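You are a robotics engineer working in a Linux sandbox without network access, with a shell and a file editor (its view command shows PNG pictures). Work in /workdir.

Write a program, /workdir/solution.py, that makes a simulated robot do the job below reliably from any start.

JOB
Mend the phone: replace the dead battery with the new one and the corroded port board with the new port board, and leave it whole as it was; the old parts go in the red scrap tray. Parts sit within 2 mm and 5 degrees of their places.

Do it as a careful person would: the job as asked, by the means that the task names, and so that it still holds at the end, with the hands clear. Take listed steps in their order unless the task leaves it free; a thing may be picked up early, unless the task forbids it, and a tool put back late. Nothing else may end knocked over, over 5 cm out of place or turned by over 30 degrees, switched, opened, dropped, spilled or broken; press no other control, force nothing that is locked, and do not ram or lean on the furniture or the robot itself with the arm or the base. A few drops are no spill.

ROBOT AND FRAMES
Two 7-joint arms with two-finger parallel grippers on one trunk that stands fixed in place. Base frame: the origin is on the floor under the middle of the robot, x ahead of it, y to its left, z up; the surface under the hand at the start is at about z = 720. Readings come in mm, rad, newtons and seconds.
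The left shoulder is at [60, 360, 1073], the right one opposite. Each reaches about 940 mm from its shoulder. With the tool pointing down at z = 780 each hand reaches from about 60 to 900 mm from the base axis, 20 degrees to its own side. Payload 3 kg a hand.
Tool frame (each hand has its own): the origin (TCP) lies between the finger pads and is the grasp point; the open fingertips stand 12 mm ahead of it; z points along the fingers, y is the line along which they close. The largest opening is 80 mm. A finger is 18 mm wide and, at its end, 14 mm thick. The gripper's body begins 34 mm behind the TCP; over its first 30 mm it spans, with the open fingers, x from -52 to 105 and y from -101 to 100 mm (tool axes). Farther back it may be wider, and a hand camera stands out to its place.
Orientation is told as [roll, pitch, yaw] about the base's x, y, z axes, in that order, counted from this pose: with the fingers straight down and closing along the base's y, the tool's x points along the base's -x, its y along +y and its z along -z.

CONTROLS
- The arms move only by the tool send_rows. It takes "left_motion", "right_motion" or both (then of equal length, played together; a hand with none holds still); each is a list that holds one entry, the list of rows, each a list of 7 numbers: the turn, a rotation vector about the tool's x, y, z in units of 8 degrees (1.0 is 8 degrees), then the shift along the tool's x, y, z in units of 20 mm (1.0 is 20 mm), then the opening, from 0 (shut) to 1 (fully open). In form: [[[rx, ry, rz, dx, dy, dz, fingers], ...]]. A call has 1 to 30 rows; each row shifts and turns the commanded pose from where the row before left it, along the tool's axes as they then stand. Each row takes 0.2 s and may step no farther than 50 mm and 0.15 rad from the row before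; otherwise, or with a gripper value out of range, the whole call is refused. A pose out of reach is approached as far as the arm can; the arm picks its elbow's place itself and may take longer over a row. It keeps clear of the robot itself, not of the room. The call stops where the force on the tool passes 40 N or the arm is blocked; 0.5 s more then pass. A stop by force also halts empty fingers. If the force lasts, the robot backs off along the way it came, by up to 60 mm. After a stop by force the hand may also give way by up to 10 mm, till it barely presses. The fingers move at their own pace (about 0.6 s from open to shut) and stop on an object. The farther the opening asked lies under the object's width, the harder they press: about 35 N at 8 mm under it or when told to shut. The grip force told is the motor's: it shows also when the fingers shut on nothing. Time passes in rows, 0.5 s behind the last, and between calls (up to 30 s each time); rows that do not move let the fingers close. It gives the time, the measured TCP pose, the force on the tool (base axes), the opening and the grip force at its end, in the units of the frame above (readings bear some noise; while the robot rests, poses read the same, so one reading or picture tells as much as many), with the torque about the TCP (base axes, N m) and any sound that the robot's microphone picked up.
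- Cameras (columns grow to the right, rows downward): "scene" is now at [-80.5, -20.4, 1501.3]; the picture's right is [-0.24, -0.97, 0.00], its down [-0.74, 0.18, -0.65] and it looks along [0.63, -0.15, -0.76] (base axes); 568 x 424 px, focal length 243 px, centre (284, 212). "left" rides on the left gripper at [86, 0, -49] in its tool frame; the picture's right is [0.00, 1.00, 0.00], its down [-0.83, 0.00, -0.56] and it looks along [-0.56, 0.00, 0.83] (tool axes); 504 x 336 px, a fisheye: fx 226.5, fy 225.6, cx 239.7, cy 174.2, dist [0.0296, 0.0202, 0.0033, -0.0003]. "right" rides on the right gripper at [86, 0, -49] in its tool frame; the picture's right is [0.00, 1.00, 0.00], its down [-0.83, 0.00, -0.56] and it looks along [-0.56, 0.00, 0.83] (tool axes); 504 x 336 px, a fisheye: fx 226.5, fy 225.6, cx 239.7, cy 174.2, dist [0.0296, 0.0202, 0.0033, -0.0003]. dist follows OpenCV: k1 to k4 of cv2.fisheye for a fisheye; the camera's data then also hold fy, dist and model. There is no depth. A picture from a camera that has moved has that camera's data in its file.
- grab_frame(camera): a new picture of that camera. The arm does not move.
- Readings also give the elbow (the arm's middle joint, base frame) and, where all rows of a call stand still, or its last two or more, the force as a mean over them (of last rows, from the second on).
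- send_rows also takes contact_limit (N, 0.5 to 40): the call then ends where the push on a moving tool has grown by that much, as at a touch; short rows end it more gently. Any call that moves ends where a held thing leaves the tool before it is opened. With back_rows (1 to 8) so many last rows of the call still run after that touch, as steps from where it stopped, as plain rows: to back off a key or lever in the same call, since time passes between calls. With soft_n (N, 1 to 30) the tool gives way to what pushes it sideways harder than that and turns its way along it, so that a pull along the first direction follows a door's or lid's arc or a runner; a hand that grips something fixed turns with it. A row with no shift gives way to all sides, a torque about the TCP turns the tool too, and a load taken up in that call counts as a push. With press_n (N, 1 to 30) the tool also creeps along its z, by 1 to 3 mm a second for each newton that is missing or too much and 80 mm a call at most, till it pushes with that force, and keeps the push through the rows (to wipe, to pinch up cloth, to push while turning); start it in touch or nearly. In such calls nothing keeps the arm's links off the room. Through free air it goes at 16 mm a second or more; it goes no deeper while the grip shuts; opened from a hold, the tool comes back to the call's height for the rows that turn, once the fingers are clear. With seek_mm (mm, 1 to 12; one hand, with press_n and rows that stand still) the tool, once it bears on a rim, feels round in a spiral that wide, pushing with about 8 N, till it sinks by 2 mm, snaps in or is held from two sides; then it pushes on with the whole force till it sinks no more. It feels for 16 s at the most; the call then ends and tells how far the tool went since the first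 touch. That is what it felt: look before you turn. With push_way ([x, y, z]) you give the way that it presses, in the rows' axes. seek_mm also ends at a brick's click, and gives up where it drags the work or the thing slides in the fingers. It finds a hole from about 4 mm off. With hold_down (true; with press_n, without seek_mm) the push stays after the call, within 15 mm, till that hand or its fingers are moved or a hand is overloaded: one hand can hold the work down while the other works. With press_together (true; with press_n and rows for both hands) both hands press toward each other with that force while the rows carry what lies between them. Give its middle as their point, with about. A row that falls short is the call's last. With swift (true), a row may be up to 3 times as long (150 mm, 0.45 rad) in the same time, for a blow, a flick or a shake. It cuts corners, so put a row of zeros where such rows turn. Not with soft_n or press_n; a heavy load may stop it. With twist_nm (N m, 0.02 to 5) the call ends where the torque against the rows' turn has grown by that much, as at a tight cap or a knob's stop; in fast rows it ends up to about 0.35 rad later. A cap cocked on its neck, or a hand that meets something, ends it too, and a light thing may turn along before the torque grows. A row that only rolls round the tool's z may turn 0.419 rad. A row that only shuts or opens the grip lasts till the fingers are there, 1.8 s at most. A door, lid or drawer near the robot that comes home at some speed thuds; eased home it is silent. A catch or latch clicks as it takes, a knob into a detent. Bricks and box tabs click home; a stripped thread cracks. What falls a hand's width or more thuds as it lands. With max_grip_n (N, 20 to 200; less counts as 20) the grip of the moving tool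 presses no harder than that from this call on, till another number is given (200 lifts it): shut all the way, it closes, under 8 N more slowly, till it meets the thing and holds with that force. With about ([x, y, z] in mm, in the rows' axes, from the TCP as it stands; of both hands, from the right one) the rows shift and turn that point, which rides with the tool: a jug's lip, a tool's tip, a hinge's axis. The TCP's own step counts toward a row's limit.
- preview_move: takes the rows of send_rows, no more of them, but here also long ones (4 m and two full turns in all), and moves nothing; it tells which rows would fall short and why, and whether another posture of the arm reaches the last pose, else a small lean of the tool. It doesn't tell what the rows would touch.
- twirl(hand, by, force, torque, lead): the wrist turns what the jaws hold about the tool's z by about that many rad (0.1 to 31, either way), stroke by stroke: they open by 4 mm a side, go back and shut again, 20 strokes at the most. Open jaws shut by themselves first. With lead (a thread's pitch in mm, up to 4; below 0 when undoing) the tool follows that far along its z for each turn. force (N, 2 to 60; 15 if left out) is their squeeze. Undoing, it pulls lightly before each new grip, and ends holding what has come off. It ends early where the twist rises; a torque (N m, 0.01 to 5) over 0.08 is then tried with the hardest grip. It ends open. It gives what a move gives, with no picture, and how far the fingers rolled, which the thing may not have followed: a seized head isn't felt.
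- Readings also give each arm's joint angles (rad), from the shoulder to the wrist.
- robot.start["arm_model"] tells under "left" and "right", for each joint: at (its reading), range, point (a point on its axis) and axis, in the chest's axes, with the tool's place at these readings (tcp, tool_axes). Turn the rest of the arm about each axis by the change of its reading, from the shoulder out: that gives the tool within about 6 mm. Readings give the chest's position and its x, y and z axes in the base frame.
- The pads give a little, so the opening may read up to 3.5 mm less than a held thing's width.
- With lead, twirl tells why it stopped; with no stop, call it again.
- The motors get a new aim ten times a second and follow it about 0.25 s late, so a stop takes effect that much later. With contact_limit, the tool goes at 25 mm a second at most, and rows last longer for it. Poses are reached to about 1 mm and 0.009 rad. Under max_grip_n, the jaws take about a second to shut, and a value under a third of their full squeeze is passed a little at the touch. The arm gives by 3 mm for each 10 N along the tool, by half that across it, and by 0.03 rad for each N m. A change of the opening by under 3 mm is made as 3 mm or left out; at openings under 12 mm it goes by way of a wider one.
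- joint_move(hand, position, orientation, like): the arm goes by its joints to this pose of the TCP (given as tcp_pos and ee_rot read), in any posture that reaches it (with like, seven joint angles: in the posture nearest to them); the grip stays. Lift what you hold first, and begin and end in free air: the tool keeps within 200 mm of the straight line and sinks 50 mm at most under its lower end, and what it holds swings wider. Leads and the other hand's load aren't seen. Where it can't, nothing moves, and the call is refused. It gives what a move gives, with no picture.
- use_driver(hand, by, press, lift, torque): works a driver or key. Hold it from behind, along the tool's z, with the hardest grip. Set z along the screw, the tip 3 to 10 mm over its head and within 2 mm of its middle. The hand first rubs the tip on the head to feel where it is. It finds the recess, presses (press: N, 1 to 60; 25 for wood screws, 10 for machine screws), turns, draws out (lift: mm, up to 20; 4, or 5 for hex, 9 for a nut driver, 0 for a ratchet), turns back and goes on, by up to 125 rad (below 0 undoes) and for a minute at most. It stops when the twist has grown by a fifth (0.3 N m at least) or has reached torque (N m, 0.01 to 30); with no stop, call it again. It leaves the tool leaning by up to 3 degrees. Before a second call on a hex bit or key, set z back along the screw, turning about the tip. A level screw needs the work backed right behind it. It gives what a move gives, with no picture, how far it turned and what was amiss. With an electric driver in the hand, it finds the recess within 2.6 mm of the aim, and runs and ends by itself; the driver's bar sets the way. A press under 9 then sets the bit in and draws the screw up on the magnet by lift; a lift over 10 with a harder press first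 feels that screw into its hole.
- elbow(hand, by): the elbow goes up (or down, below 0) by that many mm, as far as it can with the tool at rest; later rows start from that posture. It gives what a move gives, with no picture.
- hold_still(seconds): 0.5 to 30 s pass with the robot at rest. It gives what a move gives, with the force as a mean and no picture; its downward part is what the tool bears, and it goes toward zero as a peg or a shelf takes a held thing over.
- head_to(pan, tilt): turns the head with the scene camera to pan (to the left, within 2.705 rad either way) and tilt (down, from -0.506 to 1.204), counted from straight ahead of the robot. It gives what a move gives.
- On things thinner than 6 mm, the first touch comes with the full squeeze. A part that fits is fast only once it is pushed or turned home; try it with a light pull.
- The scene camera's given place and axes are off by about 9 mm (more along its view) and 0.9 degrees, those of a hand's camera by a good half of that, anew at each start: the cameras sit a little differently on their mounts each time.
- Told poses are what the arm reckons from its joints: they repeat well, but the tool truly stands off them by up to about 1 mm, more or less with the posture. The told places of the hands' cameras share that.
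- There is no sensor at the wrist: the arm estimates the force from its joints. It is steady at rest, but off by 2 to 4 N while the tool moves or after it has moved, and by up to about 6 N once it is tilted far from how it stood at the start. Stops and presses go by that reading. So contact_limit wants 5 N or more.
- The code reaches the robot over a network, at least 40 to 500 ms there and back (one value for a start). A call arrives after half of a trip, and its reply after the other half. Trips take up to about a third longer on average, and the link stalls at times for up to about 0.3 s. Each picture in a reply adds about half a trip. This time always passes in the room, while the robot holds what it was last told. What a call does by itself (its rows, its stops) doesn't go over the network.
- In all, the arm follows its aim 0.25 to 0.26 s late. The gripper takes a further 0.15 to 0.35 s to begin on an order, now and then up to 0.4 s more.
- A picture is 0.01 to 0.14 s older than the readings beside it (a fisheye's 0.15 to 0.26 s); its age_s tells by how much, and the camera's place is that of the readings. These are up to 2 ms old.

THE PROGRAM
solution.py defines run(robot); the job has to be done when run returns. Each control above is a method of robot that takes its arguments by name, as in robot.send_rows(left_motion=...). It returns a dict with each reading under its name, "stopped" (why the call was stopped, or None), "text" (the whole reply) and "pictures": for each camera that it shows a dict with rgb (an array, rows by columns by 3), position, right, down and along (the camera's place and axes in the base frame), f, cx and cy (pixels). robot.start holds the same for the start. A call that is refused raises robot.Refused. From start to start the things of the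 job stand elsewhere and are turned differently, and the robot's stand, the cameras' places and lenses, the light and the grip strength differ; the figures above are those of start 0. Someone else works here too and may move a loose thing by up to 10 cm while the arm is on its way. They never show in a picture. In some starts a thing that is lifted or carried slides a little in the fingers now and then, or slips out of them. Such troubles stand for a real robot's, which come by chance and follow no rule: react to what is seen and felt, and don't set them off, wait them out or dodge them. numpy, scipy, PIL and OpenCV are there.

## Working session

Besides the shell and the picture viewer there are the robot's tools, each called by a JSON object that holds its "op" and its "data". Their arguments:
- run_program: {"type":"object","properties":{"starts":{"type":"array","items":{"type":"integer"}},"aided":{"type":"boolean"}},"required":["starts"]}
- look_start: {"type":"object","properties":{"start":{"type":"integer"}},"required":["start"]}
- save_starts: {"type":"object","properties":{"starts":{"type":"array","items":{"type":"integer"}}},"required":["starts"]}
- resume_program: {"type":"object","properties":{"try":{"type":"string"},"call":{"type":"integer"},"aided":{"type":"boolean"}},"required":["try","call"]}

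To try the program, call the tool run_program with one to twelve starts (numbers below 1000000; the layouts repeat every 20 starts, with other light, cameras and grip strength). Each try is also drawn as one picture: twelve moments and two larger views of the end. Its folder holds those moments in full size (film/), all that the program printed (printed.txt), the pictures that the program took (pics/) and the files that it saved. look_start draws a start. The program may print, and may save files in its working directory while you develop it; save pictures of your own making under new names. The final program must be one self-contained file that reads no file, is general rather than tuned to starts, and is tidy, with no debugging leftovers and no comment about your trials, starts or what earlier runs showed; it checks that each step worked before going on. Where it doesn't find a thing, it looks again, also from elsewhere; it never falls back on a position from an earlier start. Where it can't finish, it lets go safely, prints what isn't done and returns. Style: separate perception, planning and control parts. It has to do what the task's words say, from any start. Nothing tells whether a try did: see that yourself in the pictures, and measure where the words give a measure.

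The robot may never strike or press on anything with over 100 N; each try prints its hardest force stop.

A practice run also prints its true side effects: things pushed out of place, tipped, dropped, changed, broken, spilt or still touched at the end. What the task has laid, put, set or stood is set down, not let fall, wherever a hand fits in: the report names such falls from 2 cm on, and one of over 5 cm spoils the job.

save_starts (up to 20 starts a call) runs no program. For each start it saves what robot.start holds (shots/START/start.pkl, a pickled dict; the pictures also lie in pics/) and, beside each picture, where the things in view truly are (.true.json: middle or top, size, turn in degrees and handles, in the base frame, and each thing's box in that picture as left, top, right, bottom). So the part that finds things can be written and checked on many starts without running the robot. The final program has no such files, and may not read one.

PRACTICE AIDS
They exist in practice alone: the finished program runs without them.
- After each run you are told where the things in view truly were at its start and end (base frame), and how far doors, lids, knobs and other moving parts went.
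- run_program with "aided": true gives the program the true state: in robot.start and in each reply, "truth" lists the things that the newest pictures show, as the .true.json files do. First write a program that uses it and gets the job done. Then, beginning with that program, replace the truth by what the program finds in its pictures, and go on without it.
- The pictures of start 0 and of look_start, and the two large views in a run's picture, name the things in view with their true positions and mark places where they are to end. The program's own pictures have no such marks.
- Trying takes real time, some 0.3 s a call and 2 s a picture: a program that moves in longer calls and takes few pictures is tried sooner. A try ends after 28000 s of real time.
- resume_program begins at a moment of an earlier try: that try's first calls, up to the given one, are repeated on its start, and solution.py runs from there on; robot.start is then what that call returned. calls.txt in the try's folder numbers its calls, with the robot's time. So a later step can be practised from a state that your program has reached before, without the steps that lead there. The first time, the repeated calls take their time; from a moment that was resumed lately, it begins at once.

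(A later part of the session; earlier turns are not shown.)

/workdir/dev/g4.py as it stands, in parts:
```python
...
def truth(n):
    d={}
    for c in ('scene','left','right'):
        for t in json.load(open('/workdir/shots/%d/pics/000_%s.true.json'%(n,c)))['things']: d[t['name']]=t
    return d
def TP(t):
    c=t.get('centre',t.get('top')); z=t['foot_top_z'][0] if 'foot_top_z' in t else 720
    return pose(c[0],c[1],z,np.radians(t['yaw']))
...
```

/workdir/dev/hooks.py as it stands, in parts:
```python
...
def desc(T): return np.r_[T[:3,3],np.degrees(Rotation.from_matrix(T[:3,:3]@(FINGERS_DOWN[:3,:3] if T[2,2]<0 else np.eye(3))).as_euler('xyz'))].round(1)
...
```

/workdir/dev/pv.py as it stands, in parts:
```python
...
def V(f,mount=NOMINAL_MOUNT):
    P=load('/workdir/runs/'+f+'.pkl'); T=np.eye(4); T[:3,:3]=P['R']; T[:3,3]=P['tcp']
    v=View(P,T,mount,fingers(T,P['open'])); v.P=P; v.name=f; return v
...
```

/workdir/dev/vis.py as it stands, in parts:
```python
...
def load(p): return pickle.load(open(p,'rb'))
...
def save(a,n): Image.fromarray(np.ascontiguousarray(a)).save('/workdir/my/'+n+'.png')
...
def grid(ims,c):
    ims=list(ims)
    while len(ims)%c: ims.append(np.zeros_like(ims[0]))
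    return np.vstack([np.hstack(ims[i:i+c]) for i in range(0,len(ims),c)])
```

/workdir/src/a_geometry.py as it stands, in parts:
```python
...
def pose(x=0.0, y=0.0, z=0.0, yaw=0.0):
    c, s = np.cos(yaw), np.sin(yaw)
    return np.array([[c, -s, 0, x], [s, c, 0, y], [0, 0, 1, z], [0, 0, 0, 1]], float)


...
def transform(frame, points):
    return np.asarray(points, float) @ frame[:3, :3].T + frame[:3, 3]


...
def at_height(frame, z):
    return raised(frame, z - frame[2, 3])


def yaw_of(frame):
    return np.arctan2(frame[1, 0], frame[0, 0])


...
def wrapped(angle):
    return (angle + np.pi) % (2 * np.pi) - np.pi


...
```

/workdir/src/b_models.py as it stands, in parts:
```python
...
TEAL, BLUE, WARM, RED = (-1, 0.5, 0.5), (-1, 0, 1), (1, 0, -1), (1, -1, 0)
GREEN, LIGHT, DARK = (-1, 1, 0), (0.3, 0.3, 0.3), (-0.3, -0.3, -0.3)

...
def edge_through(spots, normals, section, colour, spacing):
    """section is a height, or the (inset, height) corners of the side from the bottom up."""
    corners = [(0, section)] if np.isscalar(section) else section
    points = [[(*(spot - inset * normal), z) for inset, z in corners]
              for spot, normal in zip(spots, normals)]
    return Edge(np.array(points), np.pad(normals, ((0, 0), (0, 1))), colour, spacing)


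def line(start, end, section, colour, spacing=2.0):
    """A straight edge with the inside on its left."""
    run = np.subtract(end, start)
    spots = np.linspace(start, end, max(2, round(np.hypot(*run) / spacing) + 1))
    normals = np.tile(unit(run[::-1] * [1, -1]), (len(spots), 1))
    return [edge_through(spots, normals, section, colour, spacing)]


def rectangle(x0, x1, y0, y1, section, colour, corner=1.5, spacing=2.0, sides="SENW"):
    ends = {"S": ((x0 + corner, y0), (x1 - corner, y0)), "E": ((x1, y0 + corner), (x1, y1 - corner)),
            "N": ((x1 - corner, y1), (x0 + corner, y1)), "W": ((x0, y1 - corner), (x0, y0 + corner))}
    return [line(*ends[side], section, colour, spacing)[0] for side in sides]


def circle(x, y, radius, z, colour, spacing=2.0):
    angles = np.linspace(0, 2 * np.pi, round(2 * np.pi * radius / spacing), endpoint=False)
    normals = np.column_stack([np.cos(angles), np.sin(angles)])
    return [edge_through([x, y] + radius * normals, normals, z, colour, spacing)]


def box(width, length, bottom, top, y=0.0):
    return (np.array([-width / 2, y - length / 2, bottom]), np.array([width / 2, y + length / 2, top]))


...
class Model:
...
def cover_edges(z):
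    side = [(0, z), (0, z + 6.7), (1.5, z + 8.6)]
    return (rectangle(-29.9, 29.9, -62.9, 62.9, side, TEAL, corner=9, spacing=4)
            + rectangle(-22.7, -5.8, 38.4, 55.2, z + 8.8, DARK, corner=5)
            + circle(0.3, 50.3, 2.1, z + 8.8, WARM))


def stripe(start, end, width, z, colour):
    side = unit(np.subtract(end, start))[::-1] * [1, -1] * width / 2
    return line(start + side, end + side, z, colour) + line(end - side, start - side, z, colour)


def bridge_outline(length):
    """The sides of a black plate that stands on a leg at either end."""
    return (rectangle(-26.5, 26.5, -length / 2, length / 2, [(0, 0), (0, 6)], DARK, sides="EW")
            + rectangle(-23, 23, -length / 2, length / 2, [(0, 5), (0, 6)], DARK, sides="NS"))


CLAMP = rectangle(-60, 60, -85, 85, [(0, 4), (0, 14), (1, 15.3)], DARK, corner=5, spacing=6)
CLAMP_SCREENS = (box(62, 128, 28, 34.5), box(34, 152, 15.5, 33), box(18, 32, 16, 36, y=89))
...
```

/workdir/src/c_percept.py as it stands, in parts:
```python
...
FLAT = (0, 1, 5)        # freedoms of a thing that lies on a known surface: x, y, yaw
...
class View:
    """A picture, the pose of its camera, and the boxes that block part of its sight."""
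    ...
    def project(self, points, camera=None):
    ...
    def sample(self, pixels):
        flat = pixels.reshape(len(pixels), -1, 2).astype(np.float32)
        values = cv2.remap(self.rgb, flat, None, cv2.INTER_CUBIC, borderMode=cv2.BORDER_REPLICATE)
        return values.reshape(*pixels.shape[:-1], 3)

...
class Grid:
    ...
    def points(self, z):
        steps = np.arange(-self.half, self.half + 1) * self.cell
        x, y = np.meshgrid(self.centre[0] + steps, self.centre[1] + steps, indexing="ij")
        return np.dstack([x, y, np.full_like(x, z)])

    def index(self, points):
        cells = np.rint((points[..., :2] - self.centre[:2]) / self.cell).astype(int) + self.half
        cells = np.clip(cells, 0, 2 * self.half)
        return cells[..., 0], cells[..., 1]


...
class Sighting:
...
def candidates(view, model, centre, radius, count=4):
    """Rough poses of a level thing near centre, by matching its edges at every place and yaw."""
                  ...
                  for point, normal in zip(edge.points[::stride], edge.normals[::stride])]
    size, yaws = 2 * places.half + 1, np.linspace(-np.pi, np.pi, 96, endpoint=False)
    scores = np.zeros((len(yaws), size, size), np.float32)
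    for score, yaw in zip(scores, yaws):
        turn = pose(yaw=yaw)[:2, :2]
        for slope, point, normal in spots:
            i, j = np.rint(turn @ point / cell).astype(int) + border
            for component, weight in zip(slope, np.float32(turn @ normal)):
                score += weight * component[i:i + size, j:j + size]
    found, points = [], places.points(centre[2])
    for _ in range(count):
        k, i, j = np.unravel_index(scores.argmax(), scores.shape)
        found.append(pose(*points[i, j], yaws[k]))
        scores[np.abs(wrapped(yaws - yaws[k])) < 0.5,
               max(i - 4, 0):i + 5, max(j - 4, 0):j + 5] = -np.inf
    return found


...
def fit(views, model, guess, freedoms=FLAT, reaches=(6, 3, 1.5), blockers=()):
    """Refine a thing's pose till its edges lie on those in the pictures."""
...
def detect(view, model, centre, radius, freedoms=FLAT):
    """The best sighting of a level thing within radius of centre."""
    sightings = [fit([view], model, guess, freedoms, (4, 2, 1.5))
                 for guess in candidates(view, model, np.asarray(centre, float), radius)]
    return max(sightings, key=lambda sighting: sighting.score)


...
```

View /workdir/my/a.png

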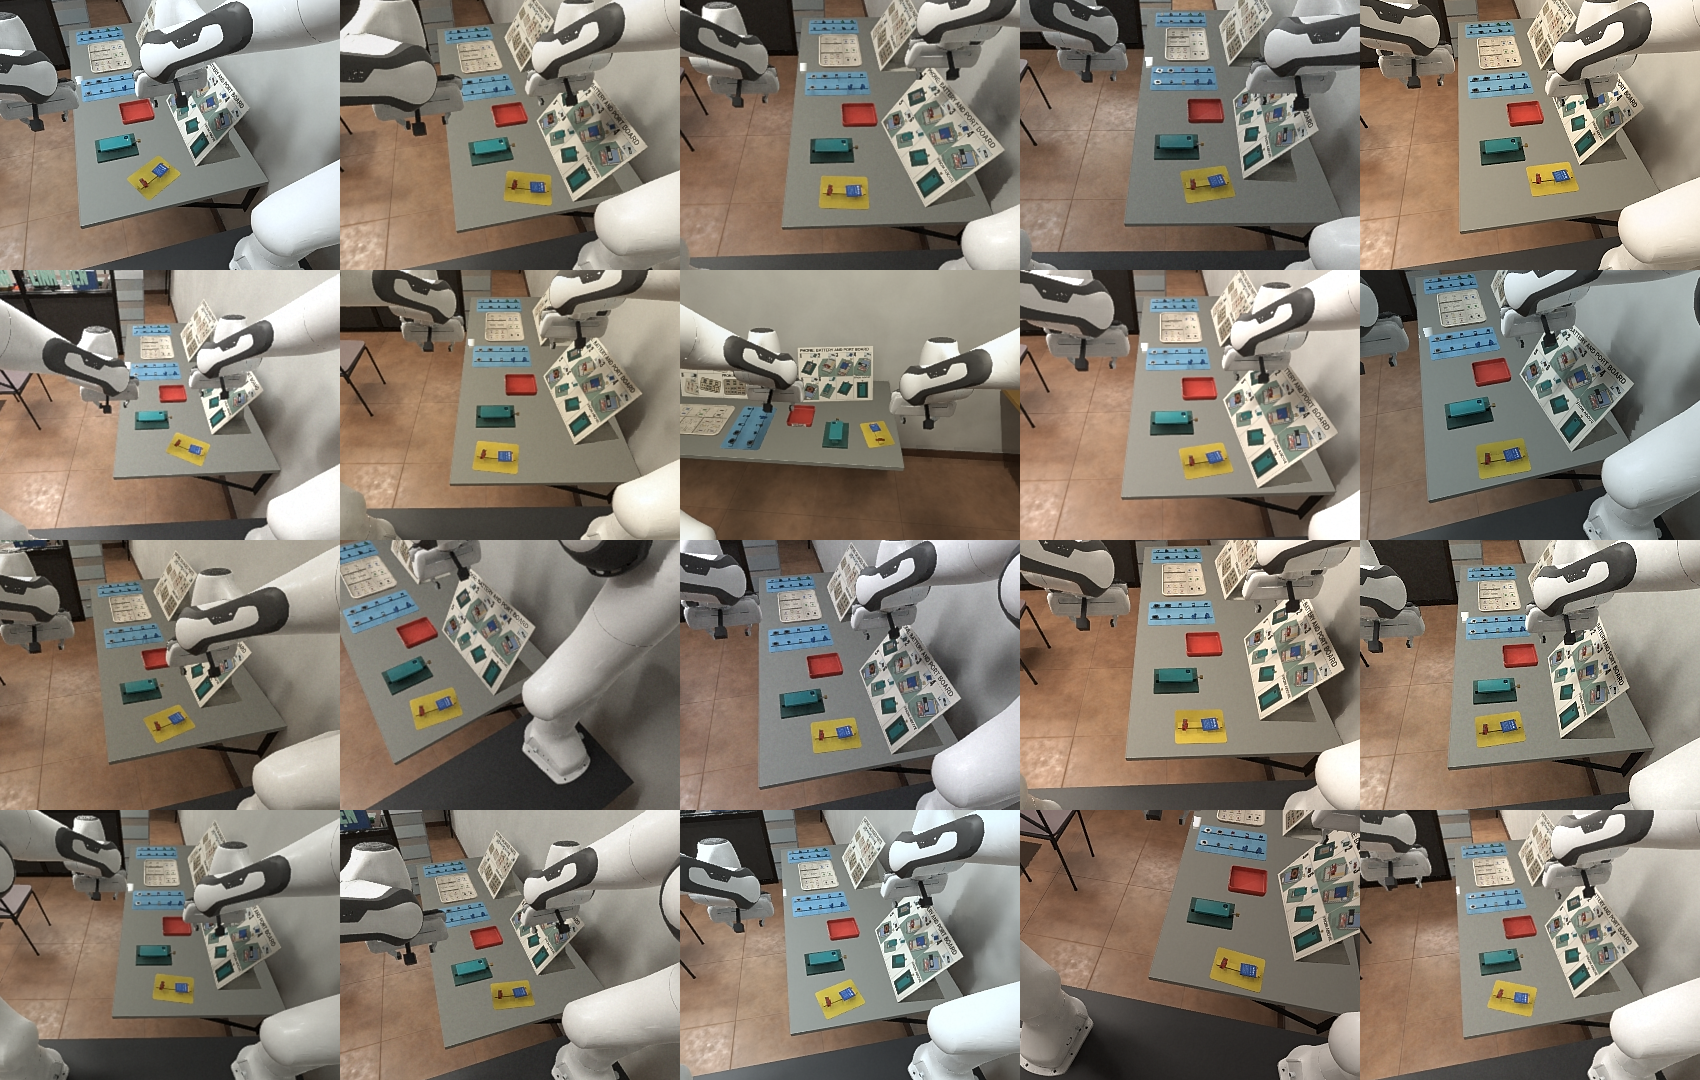

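View /workdir/my/b.png

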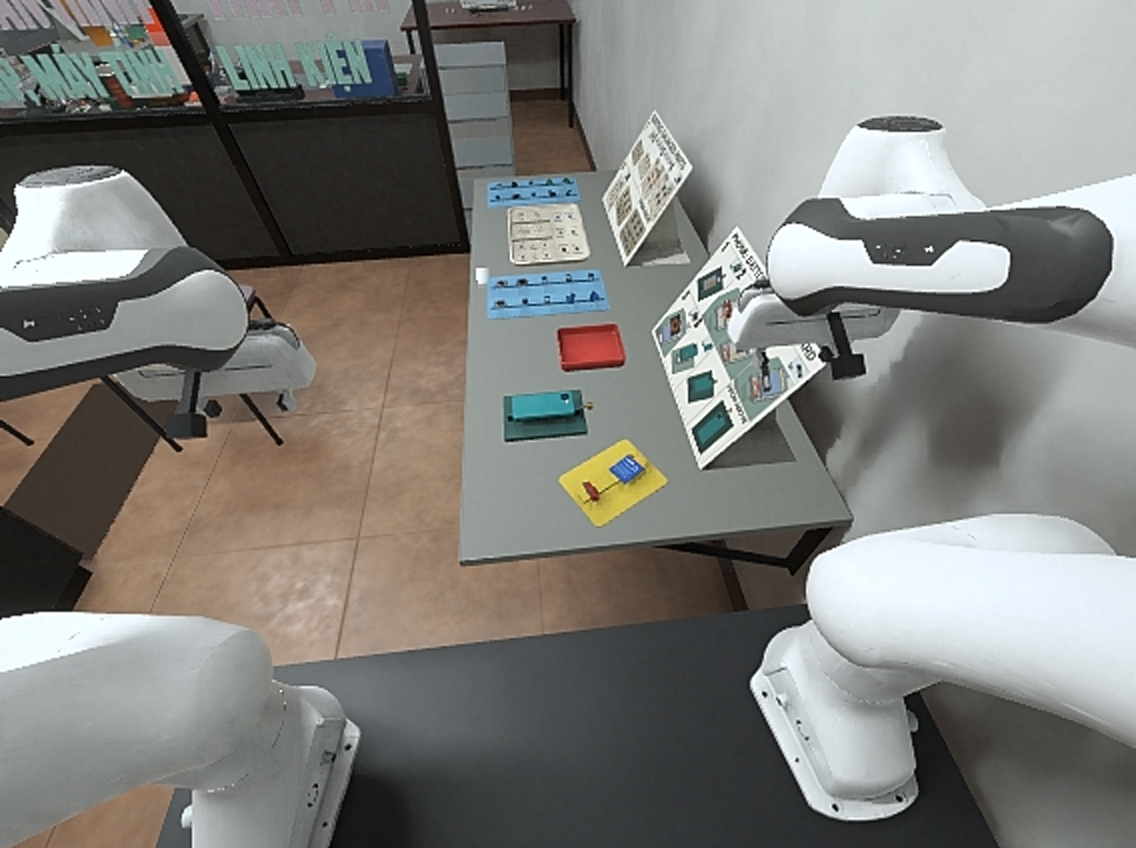

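```bash
cd /workdir && python3 - <<'E'
s=open('src/b_models.py').read()
i=s.index('CLAMP = rectangle')
s=s[:i]+'''def board_outline(colour):
    corners = [(22, 6.2), (12.3, 6.2), (12.3, 9.5), (-8.2, 9.5), (-8.2, 6.2), (-22, 6.2)]
    return (line((21, 6.2), (13.5, 6.2), BOARD_SIDE, colour, 1.5)
            + line((-9.5, 6.2), (-21, 6.2), BOARD_SIDE, colour, 1.5))


def leaflet_edges():
    edges = line((-205, 0), (205, 0), 2, LIGHT, 10)
    for x in (-210, 210):
        for z in range(15, 200, 15):
            edges.append(edge_through([(x, z * np.tan(LEAFLET_LEAN))], np.array([[np.sign(x), 0.0]]), z, LIGHT, 15))
    return edges


LEAFLET_LEAN = np.radians(27)
LEAFLET = Model("leaflet", (420, 135, 265), leaflet_edges())
CLAMP = rectangle(-60, 60, -84.9, 84.9, [(0, 4), (0, 14), (1, 15.3)], DARK, corner=5, spacing=6)
CLAMP_SCREENS = (box(62, 128, 28, 34.5), box(34, 152, 15.5, 33), box(18, 32, 16, 36, y=89))
MAIN_BOARD = (rectangle(-25.2, 25.2, 26.2, 56.5, 36.7, BLUE, sides="EW")
              + rectangle(-3.2, 23, 31, 48, 39.5, WARM, sides="SW")
              + rectangle(-19.3, -9, 28, 31.3, 38, WARM, corner=1.2))
OPEN_PHONE = Model("phone", (120, 170, 44), CLAMP + MAIN_BOARD, CLAMP_SCREENS)
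CLOSED_PHONE = Model("phone", (120, 170, 44), CLAMP + cover_edges(35), CLAMP_SCREENS)
TRAY = Model("scrap tray", (130, 150, 28), rectangle(-65, 65, -75, 75, [(0, 0), (0, 28)], RED, corner=14, spacing=6))
MAT = Model("mat", (130, 170, 10), rectangle(-65, 65, -85, 85, [(0, 0), (0, 3)], YELLOW, corner=12, spacing=6))

COVER = Model("back cover", (60, 126, 8.8), cover_edges(0))
COIL = Model("coil plate", (53, 44, 6.2), bridge_outline(44) + circle(0, 0, 19.2, 6.3, WARM) + circle(0, 0, 7.5, 6.3, BLUE))
SPEAKER = Model("loudspeaker", (53, 19, 6.2), bridge_outline(19) + rectangle(-4.1, 20.2, -6.65, 6.65, 6.3, LIGHT, corner=2.5, spacing=1.5))
CELL_SIDE, BOARD_SIDE, SOCKET_SIDE = [(0, 0), (0, 5)], [(0, 0), (0, 1.6)], [(0, 1.6), (0, 3.6)]
NEW_BATTERY = Model("new battery", (44, 58, 5),
    rectangle(-21.8, 21.8, -28.8, 24, CELL_SIDE, BLUE, sides="SEW") + line((21, 23.9), (-7, 23.9), 5, BLUE))
DEAD_BATTERY = Model("dead battery", (44, 58, 5),
    rectangle(-8, 22, 23.9, 29, 5, WARM, sides="S") + rectangle(-21.8, 21.8, 24, 29.1, CELL_SIDE, WARM, sides="ENW")
    + stripe((-15, 0), (15, -25), 2.2, 5, RED) + stripe((15, 0), (-15, -25), 2.2, 5, RED))
NEW_BOARD = Model("new port board", (44, 19, 3.5),
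    board_outline(RED)
    + line((-13, -9.3), (-6.5, -9.3), BOARD_SIDE, RED, 1.5) + line((5.5, -9.3), (14, -9.3), BOARD_SIDE, RED, 1.5)
    + rectangle(-21.9, 21.9, 1, 6.3, BOARD_SIDE, RED, 1, 1, "EW")
    + rectangle(-21.8, -14.3, -8.4, 0, SOCKET_SIDE, GREEN, 1, 1.5, "EN")
    + rectangle(-5.1, 4.2, -9.5, -2, SOCKET_SIDE, GREEN, 1, 1.5, "ENW")
    + rectangle(14.9, 21.5, -6.4, 0.6, SOCKET_SIDE, GREEN, 1, 1.5, "NW"))
OLD_BOARD = Model("corroded port board", (44, 19, 3.5),
    board_outline(WARM)
    + rectangle(-21.8, -14.3, -8.4, 0, SOCKET_SIDE, GREEN, 1, 1.5)
    + rectangle(-5.1, 4.2, -9.5, -2, 3.6, LIGHT, 1, 1.5)
    + rectangle(14.9, 21.5, -6.4, 0.6, SOCKET_SIDE, DARK, 1, 1.5))
'''
s=s.replace("GREEN, LIGHT, DARK = (-1, 1, 0),","GREEN, YELLOW, LIGHT, DARK = (-1, 1, 0), (0, 1, -1),")
open('src/b_models.py','w').write(s)
s=open('src/c_percept.py').read()
s=s.replace("found.append(pose(*points[i, j], yaws[k]))","found.append(Sighting(pose(*points[i, j], yaws[k]), scores[k, i, j] / len(spots)))")
s=s.replace("fit([view], model, guess, freedoms, (4, 2, 1.5))","fit([view], model, guess.pose, freedoms, (4, 2, 1.5))")
open('src/c_percept.py','w').write(s)
E
cd dev && cat > g5.py <<'E'
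from g4 import *
import time
for n in range(20):
    d=truth(n); v=View(load('/workdir/shots/%d/start.pkl'%n)['pictures']['scene'])
    for m,k in ((CLOSED_PHONE,'back cover'),(TRAY,'red scrap tray'),(MAT,'new parts mat'),(LEAFLET,'leaflet')):
        t=time.time(); T=at_height(TP(d[k]),720) if k in d else pose(0,0,720)
        if m is LEAFLET: T=T@pose(y=-96.5)
        c=candidates(v,m,np.array([650,0,720.]),480,3); o=[]
        for g in c:
            f=fit([v],m,g.pose,FLAT,(3,1.5)); e=f.pose[:2,3]-T[:2,3]; o.append('(%4d %4d %4d) %.2f %.2f'%(*e,np.degrees(wrapped(yaw_of(f.pose)-yaw_of(T))),g.score,f.score))
        print(n,m.name[:5].ljust(5),' | '.join(o),'%.1fs'%(time.time()-t))
E
python3 g5.py
```

```text
0 phone ( 132 -415   32) 0.39 0.25 | ( 247 -147    0) 0.38 0.40 | ( 218 -146 -178) 0.38 0.23 1.2s
0 scrap (-204  135    0) 0.61 0.05 | (-204  135  179) 0.61 0.05 | (-204  105    0) 0.58 0.08 1.2s
0 mat   ( 629   35  146) 0.41 0.00 | ( 629   35  -33) 0.41 0.00 | ( 625  148  -24) 0.39 0.11 1.1s
0 leafl (-328  -12  -85) 0.55 0.34 | (-331   53  -85) 0.54 0.44 | (-335  -46  -84) 0.52 0.16 0.3s
1 phone ( 157 -160  -82) 0.32 0.15 | ( -40 -325 -178) 0.32 0.29 | ( 200 -145    0) 0.31 0.27 0.7s
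1 scrap (-205  137    1) 0.61 0.06 | (-205  137 -178) 0.61 0.06 | (-202  113 -180) 0.61 0.00 0.7s
1 mat   ( 656  -37  108) 0.35 0.00 | ( 656  -37  -72) 0.35 0.00 | ( 681  -36  108) 0.34 0.00 0.7s
1 leafl (-246  199  -89) 0.63 0.50 | (-246  158  -89) 0.54 0.49 | (-320  195  -90) 0.53 0.26 0.2s
2 phone ( 142 -146  -78) 0.33 0.23 | (  14 -378   35) 0.33 0.27 | ( 177 -142   99) 0.33 0.22 0.8s
2 scrap (-211  126  176) 0.54 0.00 | (-211  126   -3) 0.54 0.00 | (-211  152    2) 0.51 0.08 0.6s
2 mat   ( -51    7  -87) 0.37 0.00 | ( -51    7   92) 0.37 0.00 | ( 595   86    3) 0.36 0.10 0.7s
2 leafl (-273  117 -102) 0.56 0.31 | (-277   74 -104) 0.54 0.28 | (-272  162 -102) 0.53 0.37 0.3s
3 phone ( 194 -314  -94) 0.34 0.31 | ( 102 -337 -138) 0.33 0.19 | ( 121 -369   34) 0.33 0.17 0.9s
3 scrap ( 227  175   -1) 0.54 0.15 | ( 227  175  178) 0.54 0.15 | (-202  147 -175) 0.50 0.06 0.7s
3 mat   ( 618  -27   81) 0.37 0.00 | ( 618  -27  -98) 0.37 0.00 | ( 630  139   -9) 0.36 0.41 0.6s
3 leafl ( 126 -118    0) 0.56 0.40 | (-378   72  -93) 0.50 0.28 | ( -92 -161  -53) 0.50 0.60 0.2s
4 phone (-145 -136  -89) 0.33 0.30 | (-146 -136   90) 0.33 0.31 | ( 551   -9    2) 0.32 0.48 0.7s
4 scrap (-194  155    0) 0.63 0.08 | (-194  155  179) 0.63 0.08 | (-193  128   -1) 0.63 0.05 0.7s
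4 mat   ( 184  176    0) 0.43 0.00 | ( 184  176 -180) 0.43 0.00 | ( 613  214  175) 0.36 0.12 0.7s
4 leafl (-395  231  -90) 0.59 0.65 | (-394  175  -90) 0.54 0.63 | (  99  -21   10) 0.54 0.28 0.3s
5 phone (-260 -152  175) 0.38 0.20 | (-259 -174   -2) 0.37 0.24 | (-242 -212 -116) 0.34 0.20 0.8s
5 scrap (-205  113    0) 0.64 0.00 | (-205  113 -180) 0.64 0.00 | (-205   82   -1) 0.53 0.08 0.8s
5 mat   ( 629    8  115) 0.38 0.00 | ( 629    8  -64) 0.38 0.00 | ( 631  189  -33) 0.36 0.19 0.7s
5 leafl ( 292  766   63) 0.56 0.60 | (-105 -159  -50) 0.55 0.50 | (-582  192  -87) 0.52 0.19 0.2s
6 phone ( 111 -354 -167) 0.39 0.34 | ( 112 -358   13) 0.38 0.34 | (-220  -65  -89) 0.37 0.19 0.7s
6 scrap (-192  130    0) 0.60 0.00 | (-192  130 -180) 0.60 0.00 | (-192  112    0) 0.53 0.00 0.9s
6 mat   ( 582  -17    0) 0.37 0.00 | ( 582  -17 -180) 0.37 0.00 | (1000   17   -3) 0.35 0.08 0.8s
6 leafl (-365   76  -99) 0.58 0.24 | (-365  133  -99) 0.52 0.34 | ( -91 -184  -58) 0.51 0.28 0.3s
7 phone (  10 -145   -1) 0.36 0.14 | (  23 -164  106) 0.36 0.33 | (   2 -158 -170) 0.33 0.13 0.7s
7 scrap ( 251 -267  -93) 0.45 0.12 | ( 251 -267   86) 0.45 0.12 | (-168  214    2) 0.45 0.13 0.7s
7 mat   ( -54  605  -17) 0.38 0.07 | ( -54  605  162) 0.38 0.07 | ( -32  606  -12) 0.30 0.06 0.6s
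7 leafl (1004  110   88) 0.52 0.31 | ( 180  275   89) 0.50 0.19 | (1038   47  108) 0.50 0.34 0.2s
8 phone ( -29 -355   31) 0.33 0.20 | (-262 -342 -177) 0.32 0.12 | ( 189 -131    1) 0.32 0.27 0.7s
8 scrap (-213  139 -180) 0.62 0.00 | (-213  139    0) 0.62 0.00 | (-213  123 -180) 0.59 0.00 0.7s
8 mat   ( 618  -12  -98) 0.40 0.00 | ( 618  -12   81) 0.40 0.00 | ( 604  194   81) 0.38 0.23 0.6s
8 leafl (-247  -13  -98) 0.56 0.16 | (-249   44  -99) 0.56 0.24 | (-168  -87  -69) 0.55 0.25 0.2s
9 phone ( 511  -53  171) 0.33 0.50 | (-215  -20   90) 0.31 0.22 | ( 512  -50   -7) 0.31 0.39 0.8s
9 scrap ( 224  172   -3) 0.55 0.38 | ( 224  172  176) 0.55 0.38 | ( 223   27 -179) 0.52 0.21 0.8s
9 mat   ( 673  -31   93) 0.39 0.00 | ( 673  -31  -86) 0.39 0.00 | ( -19  183 -173) 0.38 0.00 0.6s
9 leafl (-254  134 -105) 0.55 0.28 | ( 560  289 -104) 0.54 0.54 | ( 466  294   81) 0.54 0.65 0.2s
10 phone ( 167  -96  -91) 0.42 0.20 | ( 206  -98   87) 0.40 0.23 | ( 162  -98   89) 0.37 0.14 0.7s
10 scrap (-195  152    5) 0.56 0.05 | (-195  152 -174) 0.56 0.05 | (-195  126    0) 0.51 0.01 0.7s
10 mat   ( -57  172  -10) 0.35 0.00 | ( -57  172  169) 0.35 0.00 | ( 658  -38 -104) 0.35 0.00 0.8s
10 leafl ( -92 -135  -51) 0.51 0.59 | (-468 -140  124) 0.49 0.12 | (  84   -7  -92) 0.48 0.56 0.3s
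11 phone (-214  -67  -89) 0.35 0.19 | (-214  -70   90) 0.33 0.19 | (  -5 -271    7) 0.32 0.28 1.1s
11 scrap (-193  161 -174) 0.55 0.06 | (-193  161    5) 0.55 0.06 | ( 224  179    0) 0.53 0.35 1.1s
11 mat   ( -29   27  -90) 0.35 0.02 | ( -29   27   89) 0.35 0.02 | ( 669   98    9) 0.35 0.42 1.0s
11 leafl (-248  183  -90) 0.62 0.49 | (-247  143  -90) 0.56 0.43 | ( -12 -110    2) 0.56 0.43 0.3s
12 phone ( -25 -353  171) 0.32 0.22 | (-187  -43  -94) 0.32 0.15 | (-189  -72  -93) 0.32 0.28 1.2s
12 scrap (-198  143    0) 0.54 0.00 | (-198  142 -179) 0.54 0.00 | ( 228  162  178) 0.52 0.37 0.8s
12 mat   ( 591  141  -22) 0.39 0.02 | ( 591  141  157) 0.39 0.02 | ( 607  169  -86) 0.38 0.16 0.6s
12 leafl (-238  128  -98) 0.56 0.21 | (-161  -74  -64) 0.55 0.35 | ( -41 -121   -5) 0.52 0.40 0.2s
13 phone ( 514  -17 -172) 0.39 0.36 | ( 515  -16    9) 0.37 0.42 | ( 526  -72  175) 0.34 0.37 0.6s
13 scrap (-219  120   -1) 0.61 0.03 | (-219  120  178) 0.61 0.03 | (-220  147    0) 0.59 0.03 0.7s
13 mat   ( -57  156    3) 0.39 0.05 | ( -57  156 -176) 0.39 0.05 | ( 206   78    0) 0.39 0.00 0.6s
13 leafl (-337   82  -84) 0.56 0.44 | (-111 -166  -55) 0.54 0.62 | (-331  244  -86) 0.53 0.35 0.2s
14 phone ( 120 -301  -95) 0.39 0.40 | (   7 -308    5) 0.36 0.37 | (  41 -289   77) 0.36 0.41 0.7s
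14 scrap (-224  140 -164) 0.61 0.06 | (-224  140   15) 0.61 0.06 | (-208  135   -1) 0.60 0.10 0.7s
14 mat   ( 619   54   -8) 0.39 0.16 | ( 619   54  171) 0.39 0.16 | ( 646  -78   85) 0.37 0.27 0.8s
14 leafl ( -93 -143  -50) 0.55 0.32 | (-268  -12  -87) 0.53 0.53 | (-274  -50  -85) 0.51 0.54 0.2s
15 phone (  59 -383   33) 0.33 0.17 | (  59 -385 -146) 0.32 0.19 | (  51 -333 -173) 0.32 0.35 0.6s
15 scrap (-195  123 -180) 0.51 0.00 | (-195  123    0) 0.51 0.00 | ( 223  147    0) 0.46 0.36 0.6s
15 mat   ( 624  -49  -89) 0.38 0.00 | ( 624  -49   90) 0.38 0.00 | ( 615  108  -85) 0.36 0.30 0.6s
15 leafl (-320   67  -92) 0.51 0.26 | (-378  463  -91) 0.49 0.37 | (-319  105  -92) 0.49 0.32 0.2s
16 phone ( 267  513   -8) 0.33 0.24 | ( 202 -103    0) 0.33 0.32 | ( 140 -131  -86) 0.32 0.19 0.7s
16 scrap (-215  155 -178) 0.59 0.06 | (-215  155    1) 0.59 0.06 | (-215  126    0) 0.55 0.03 0.6s
16 mat   ( 599   18  100) 0.38 0.00 | ( 599   18  -79) 0.38 0.00 | ( 592  115    0) 0.35 0.08 0.6s
16 leafl (-426  242  -86) 0.65 0.49 | (-410  299  -86) 0.48 0.56 | (-409  211  -86) 0.48 0.69 0.2s
17 phone (-230  -31  -72) 0.36 0.31 | (-230    0  -89) 0.36 0.20 | (-230    0   90) 0.35 0.25 0.6s
17 scrap (-205  128    0) 0.53 0.06 | (-205  128 -179) 0.53 0.06 | ( 222  136    0) 0.53 0.44 0.6s
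17 mat   ( -44  117   78) 0.43 0.07 | ( -44  117 -101) 0.43 0.07 | ( 627   54 -102) 0.40 0.31 0.6s
17 leafl (-268  196  -85) 0.62 0.47 | (-268  159  -85) 0.55 0.41 | ( -53 -144   -7) 0.54 0.43 0.2s
18 phone (-243  -47  -89) 0.34 0.19 | (  91 -320    8) 0.34 0.30 | (-242  -72  -88) 0.34 0.28 0.8s
18 scrap (-239  171    1) 0.56 0.05 | (-239  171 -178) 0.56 0.05 | (-235  151  178) 0.54 0.06 0.7s
18 mat   ( 641   20  -83) 0.39 0.00 | ( 641   20   96) 0.39 0.00 | ( 636  210  -85) 0.36 0.17 0.6s
18 leafl (-388  109  -96) 0.60 0.54 | (-111 -159  -61) 0.52 0.60 | (-389  133  -96) 0.50 0.69 0.2s
19 phone ( 217 -106    0) 0.35 0.30 | (-253  -12 -179) 0.35 0.25 | ( 196 -106  179) 0.34 0.27 0.8s
19 scrap (-206  150 -175) 0.58 0.05 | (-206  150    4) 0.58 0.05 | (-205  121    0) 0.54 0.01 0.9s
19 mat   ( 617  112  113) 0.39 0.31 | ( 617  112  -66) 0.39 0.31 | ( 632  -96  114) 0.39 0.00 0.6s
19 leafl (-296  199  -89) 0.57 0.43 | (-295  126  -89) 0.55 0.31 | (-108 -153  -60) 0.51 0.60 0.2s
```

```bash
cd /workdir && sed -i 's/score += weight \* component/score -= weight * component/' src/c_percept.py && cd dev && python3 g5.py
```

```text
0 phone (  20   -8    1) 0.67 0.97 | (  20   -9 -178) 0.63 0.92 | (  20   -8    1) 0.57 0.98 1.0s
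0 scrap (  35  -10    1) 0.78 1.00 | (  35  -10 -178) 0.78 1.00 | (  23  -21  -89) 0.74 0.64 0.8s
0 mat   (  16  -12 -179) 0.86 1.00 | (  16  -12    0) 0.86 1.00 | (  38  -52 -179) 0.49 0.61 0.7s
0 leafl ( 388  192  -88) 0.56 0.71 | (-333  225   91) 0.56 0.69 | (-474  472   90) 0.55 0.74 0.2s
1 phone (   5   -3    0) 0.64 0.97 | (   5   -3 -179) 0.60 0.91 | (   5   -3 -179) 0.54 0.91 0.8s
1 scrap (  17   -7 -179) 0.78 0.92 | (  17   -7    0) 0.78 0.92 | (   2  -17   89) 0.71 0.71 0.9s
1 mat   (   0   -6 -179) 0.85 1.00 | (   0   -6    0) 0.85 1.00 | ( -24  -19   89) 0.48 0.60 0.8s
1 leafl (  -5  -10    0) 0.62 0.85 | (-237  192   90) 0.53 0.75 | ( 479  105  -88) 0.52 0.60 0.3s
2 phone (  -2    7    0) 0.71 0.97 | (  -1    7 -179) 0.66 0.90 | (  -2   31 -179) 0.44 0.66 0.9s
2 scrap (   6    8    0) 0.79 0.73 | (   6    8  179) 0.79 0.73 | ( -14    0  -91) 0.74 0.56 0.8s
2 mat   (  -2    7    0) 0.86 1.00 | (  -2    7  179) 0.86 1.00 | ( -25  -10   89) 0.46 0.55 0.8s
2 leafl (  -7    7    0) 0.70 0.82 | (  85   27    0) 0.52 0.69 | ( 526  200 -101) 0.51 0.63 0.3s
3 phone (   9    4    0) 0.61 0.98 | (   9    4  179) 0.58 0.91 | (   9    4    0) 0.38 0.98 0.8s
3 scrap (  16    3    0) 0.75 0.74 | (  16    3 -179) 0.75 0.74 | (  -1   -4  -90) 0.71 0.72 0.8s
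3 mat   (   7    5  179) 0.84 1.00 | (   7    5    0) 0.84 1.00 | (  30  -10  -90) 0.46 0.48 0.6s
3 leafl ( -82 -160  126) 0.61 0.74 | (   3    4    0) 0.54 0.76 | ( 446  194   93) 0.52 0.69 0.2s
4 phone (  30   12    0) 0.67 0.98 | (  30   11 -179) 0.64 0.94 | (  30   11 -179) 0.53 0.94 0.7s
4 scrap (  41    8 -179) 0.80 1.00 | (  41    8    0) 0.80 1.00 | (  30    0  -89) 0.74 0.73 0.9s
4 mat   (  24    8 -179) 0.87 1.00 | (  24    8    0) 0.87 1.00 | (  44  -12   90) 0.49 0.53 0.7s
4 leafl (-387  243   89) 0.57 0.72 | (   8    3    0) 0.55 0.68 | (-475  582   89) 0.52 0.71 0.2s
5 phone (   5  -13    0) 0.70 0.95 | (   5  -13  179) 0.68 0.93 | (   5  -13    0) 0.48 0.95 0.8s
5 scrap (   3  -16  178) 0.80 0.73 | (   3  -16   -1) 0.80 0.73 | (   2  -16  178) 0.75 0.73 1.1s
5 mat   (   3  -12  179) 0.86 1.00 | (   3  -12    0) 0.86 1.00 | (   3  -12  179) 0.52 1.00 0.9s
5 leafl (-590  481   89) 0.57 0.81 | ( 273  575   56) 0.54 0.54 | ( -80 -168  129) 0.53 0.71 0.3s
6 phone (  17    1    0) 0.67 0.98 | (  18    1  179) 0.64 0.92 | (  17    1    0) 0.50 0.98 0.9s
6 scrap (  28   -1    0) 0.78 0.77 | (  28   -1  179) 0.78 0.77 | (  10   -9   88) 0.72 0.55 0.9s
6 mat   ( 376  -16  172) 0.85 1.00 | ( 376  -16   -7) 0.85 1.00 | ( 353  -33  -97) 0.50 0.64 0.9s
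6 leafl (   8   -3    0) 0.61 0.82 | (-438  492   80) 0.55 0.75 | ( 514  218  -99) 0.53 0.72 0.3s
7 phone (   4    0    0) 0.69 0.97 | (   5    0  179) 0.64 0.91 | (   4    0    0) 0.56 0.97 0.9s
7 scrap (   0    0    4) 0.74 0.56 | (   0    0 -175) 0.74 0.56 | (   0    0    4) 0.65 0.59 1.2s
7 mat   (   7    1 -179) 0.81 1.00 | (   7    1    0) 0.81 1.00 | (   7    1    0) 0.53 1.00 1.0s
7 leafl (1005  174  -82) 0.75 0.99 | ( 994  265  -82) 0.60 0.74 | ( 666 -365  -89) 0.57 0.69 0.2s
8 phone (  -2    7    0) 0.69 0.96 | (  -2    7  179) 0.66 0.90 | ( -30    7    0) 0.48 0.34 1.1s
8 scrap (   7    6    0) 0.81 0.73 | (   7    6  179) 0.81 0.73 | ( -13   -3   88) 0.75 0.62 1.0s
8 mat   (  -4    6    0) 0.86 1.00 | (  -4    6  179) 0.86 1.00 | (  18   -9   89) 0.48 0.48 0.9s
8 leafl (  -8    4    0) 0.70 0.88 | (-368  459   82) 0.57 0.76 | ( 468  168  -97) 0.55 0.60 0.3s
9 phone (  17   17    0) 0.68 0.97 | (  17   17 -179) 0.63 0.94 | (  17   41 -179) 0.40 0.61 1.2s
9 scrap (  25   19 -178) 0.79 0.94 | (  25   19    1) 0.79 0.94 | (   8   10   89) 0.75 0.55 1.3s
9 mat   (  17   15 -179) 0.86 1.00 | (  17   15    0) 0.86 1.00 | (  15  -27    0) 0.47 0.58 1.1s
9 leafl (  17   15    0) 0.65 0.91 | ( 548  215  -99) 0.56 0.65 | (-243  229   80) 0.52 0.69 0.3s
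10 phone (  15   13    1) 0.67 0.96 | (  15   13 -178) 0.64 0.93 | (  15   13    1) 0.44 0.96 1.1s
10 scrap (  11   24   92) 0.71 0.54 | (  11   24  -87) 0.71 0.54 | (  12   40 -100) 0.62 0.54 1.2s
10 mat   (  14    8    1) 0.84 1.00 | (  14    8 -178) 0.84 1.00 | (  39   -5  -89) 0.46 0.45 1.0s
10 leafl ( -71 -143  128) 0.53 0.69 | (-555  -24  -47) 0.52 0.31 | (-357  186   91) 0.51 0.74 0.3s
11 phone (  19   19    1) 0.70 0.97 | (  19   19 -178) 0.67 0.89 | (  19   40 -179) 0.44 0.63 0.9s
11 scrap (  31   23    1) 0.78 0.72 | (  31   23 -178) 0.78 0.72 | (  12   13   90) 0.72 0.72 1.1s
11 mat   (  18   15    1) 0.85 1.00 | (  18   15 -178) 0.85 1.00 | (  -6    0   91) 0.47 0.58 1.1s
11 leafl (  13   17    1) 0.66 0.79 | ( 559  214  -90) 0.62 0.68 | ( -89 -154  120) 0.59 0.68 0.3s
12 phone (  10   10    0) 0.71 0.98 | (  11   10 -179) 0.66 0.92 | (  10   34 -179) 0.43 0.65 1.2s
12 scrap (  16   12 -179) 0.79 0.97 | (  16   12    0) 0.79 0.97 | (   0    2  -90) 0.74 0.72 1.0s
12 mat   (  10    9 -179) 0.86 1.00 | (  10    9    0) 0.86 1.00 | (  30  -11   90) 0.49 0.56 1.1s
12 leafl (   6    9    0) 0.56 0.88 | ( 470  207  -89) 0.56 0.59 | (-313  -76  -46) 0.53 0.34 0.3s
13 phone (   4    3    0) 0.69 0.97 | (   4    3 -179) 0.64 0.93 | (   4   25 -178) 0.45 0.71 1.1s
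13 scrap (  17    3    1) 0.81 1.00 | (  17    3 -178) 0.81 1.00 | (   3   -8   91) 0.76 0.68 0.9s
13 mat   (   0   -2 -178) 0.87 1.00 | (   0   -2    1) 0.87 1.00 | ( -18  -24   91) 0.51 0.62 0.8s
13 leafl (   2   -5    1) 0.63 0.84 | (-333  237   95) 0.57 0.71 | (-100 -168  124) 0.56 0.76 0.2s
14 phone (  17   11    0) 0.64 0.98 | (  17   11  179) 0.62 0.95 | (  17   11  179) 0.59 0.95 1.0s
14 scrap (  23    9  179) 0.79 1.00 | (  23    9    0) 0.79 1.00 | (  10    0   89) 0.74 0.69 0.9s
14 mat   (  12   12    0) 0.86 1.00 | (  12   12  179) 0.86 1.00 | (  33   -6  -90) 0.50 0.61 1.0s
14 leafl ( 540  170  -85) 0.60 0.74 | (-401  453   94) 0.57 0.84 | (-266  180   94) 0.56 0.76 0.3s
15 phone (  13   -2   -1) 0.67 0.95 | (  13   -1  178) 0.64 0.90 | (  13   21  178) 0.41 0.67 1.1s
15 scrap (   3   -4   -1) 0.65 0.46 | (   3   -4  178) 0.65 0.46 | (  -5    3   91) 0.64 0.47 1.1s
15 mat   (  15    3  178) 0.82 0.98 | (  15    3   -1) 0.82 0.98 | (  15    3  178) 0.47 0.95 1.0s
15 leafl ( 425 -182  112) 0.59 0.62 | (-386  473   87) 0.50 0.72 | ( 552 -185 -111) 0.50 0.32 0.3s
16 phone (  -7   11    0) 0.63 0.97 | (  -7   11 -179) 0.59 0.91 | (  -7   11 -179) 0.42 0.91 1.2s
16 scrap (   1   12 -179) 0.78 0.73 | (   1   12    0) 0.78 0.73 | ( -10   12 -179) 0.71 0.73 0.8s
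16 mat   (  -7   11 -179) 0.83 1.00 | (  -7   11    0) 0.83 1.00 | ( -15  -31    0) 0.44 0.57 0.7s
16 leafl ( -10   12    0) 0.61 0.84 | (-417  250   93) 0.55 0.71 | ( 371  250  -90) 0.51 0.74 0.2s
17 phone (   1  -15    0) 0.72 0.98 | (   1  -15 -179) 0.67 0.93 | (   1    7 -179) 0.43 0.73 0.7s
17 scrap (  10  -18  179) 0.80 0.94 | (  10  -18    0) 0.80 0.94 | (  -7   -9  -90) 0.74 0.53 0.8s
17 mat   (   0  -14    0) 0.88 1.00 | (   0  -14 -179) 0.88 1.00 | (  25  -28   90) 0.48 0.52 0.7s
17 leafl (  -2  -16    0) 0.70 0.85 | ( 532  200  -84) 0.58 0.63 | (-260  201   94) 0.54 0.75 0.2s
18 phone ( -10   29    0) 0.64 0.99 | ( -10   29 -179) 0.58 0.93 | ( -10   53 -179) 0.37 0.66 0.8s
18 scrap (  -6   32 -178) 0.79 0.91 | (  -6   32    1) 0.79 0.91 | ( -22   22   90) 0.72 0.65 0.7s
18 mat   ( -11   26    0) 0.85 1.00 | ( -11   26 -179) 0.85 1.00 | ( -16  -18    0) 0.47 0.56 0.6s
18 leafl ( -15   29    0) 0.59 0.85 | ( 406  384  -98) 0.49 0.56 | (-123 -131  118) 0.48 0.65 0.2s
19 phone (   4    8    0) 0.67 0.98 | (   4    8 -179) 0.62 0.92 | (   4   30 -179) 0.40 0.76 0.7s
19 scrap (  12    9 -178) 0.78 0.79 | (  12    9    1) 0.78 0.79 | (  -5    1  -89) 0.70 0.50 0.7s
19 mat   (   2    5    0) 0.87 1.00 | (   2    5 -179) 0.87 1.00 | ( -13  -32    0) 0.48 0.59 0.6s
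19 leafl (   0    7    1) 0.65 0.90 | (-119 -151  119) 0.58 0.69 | ( 505  219  -89) 0.53 0.65 0.2s
```

```bash
cd /workdir/dev && cat > g6.py <<'E'
from g4 import *
ims=[]
for n in (2,8,9,17,13,7):
    d=truth(n); v=View(load('/workdir/shots/%d/start.pkl'%n)['pictures']['scene'])
    s=detect(v,LEAFLET,[650,0,720],480); print(desc(s.pose),s.score)
    u,w=np.meshgrid(np.arange(-250,250),np.arange(340,-40,-1))
    X=transform(s.pose,np.dstack([u,w*np.sin(LEAFLET_LEAN),w*np.cos(LEAFLET_LEAN)]))
    im=np.clip(v.sample(v.project(X)),0,255).astype(np.uint8); cv2.rectangle(im,(40,340-297),(460,340),(255,0,255)); ims.append(im)
save(grid(ims,3),'a')
m=np.load('m0.npy')
save(grid([big(V('010_start0/p%03d'%n,m).rgb.astype(np.uint8),1)[::-1,::-1] for n in (224,226,229,239,241,244,77,130,154)],3),'b')
E
python3 g6.py
```

```text
[ 507.11 -274.27  720.      0.      0.   -167.7 ] 0.8970588235294118
[ 522.35 -263.56  720.      0.      0.   -173.19] 0.8529411764705882
[ 531.81 -279.17  720.      0.      0.   -169.55] 0.9117647058823529
[ 512.56 -356.97  720.      0.      0.    175.29] 0.8970588235294118
[ 588.29 -319.29  720.      0.      0.    177.39] 0.8676470588235294
[1005.76   77.58  720.      0.      0.    -82.65] 0.9852941176470589
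```

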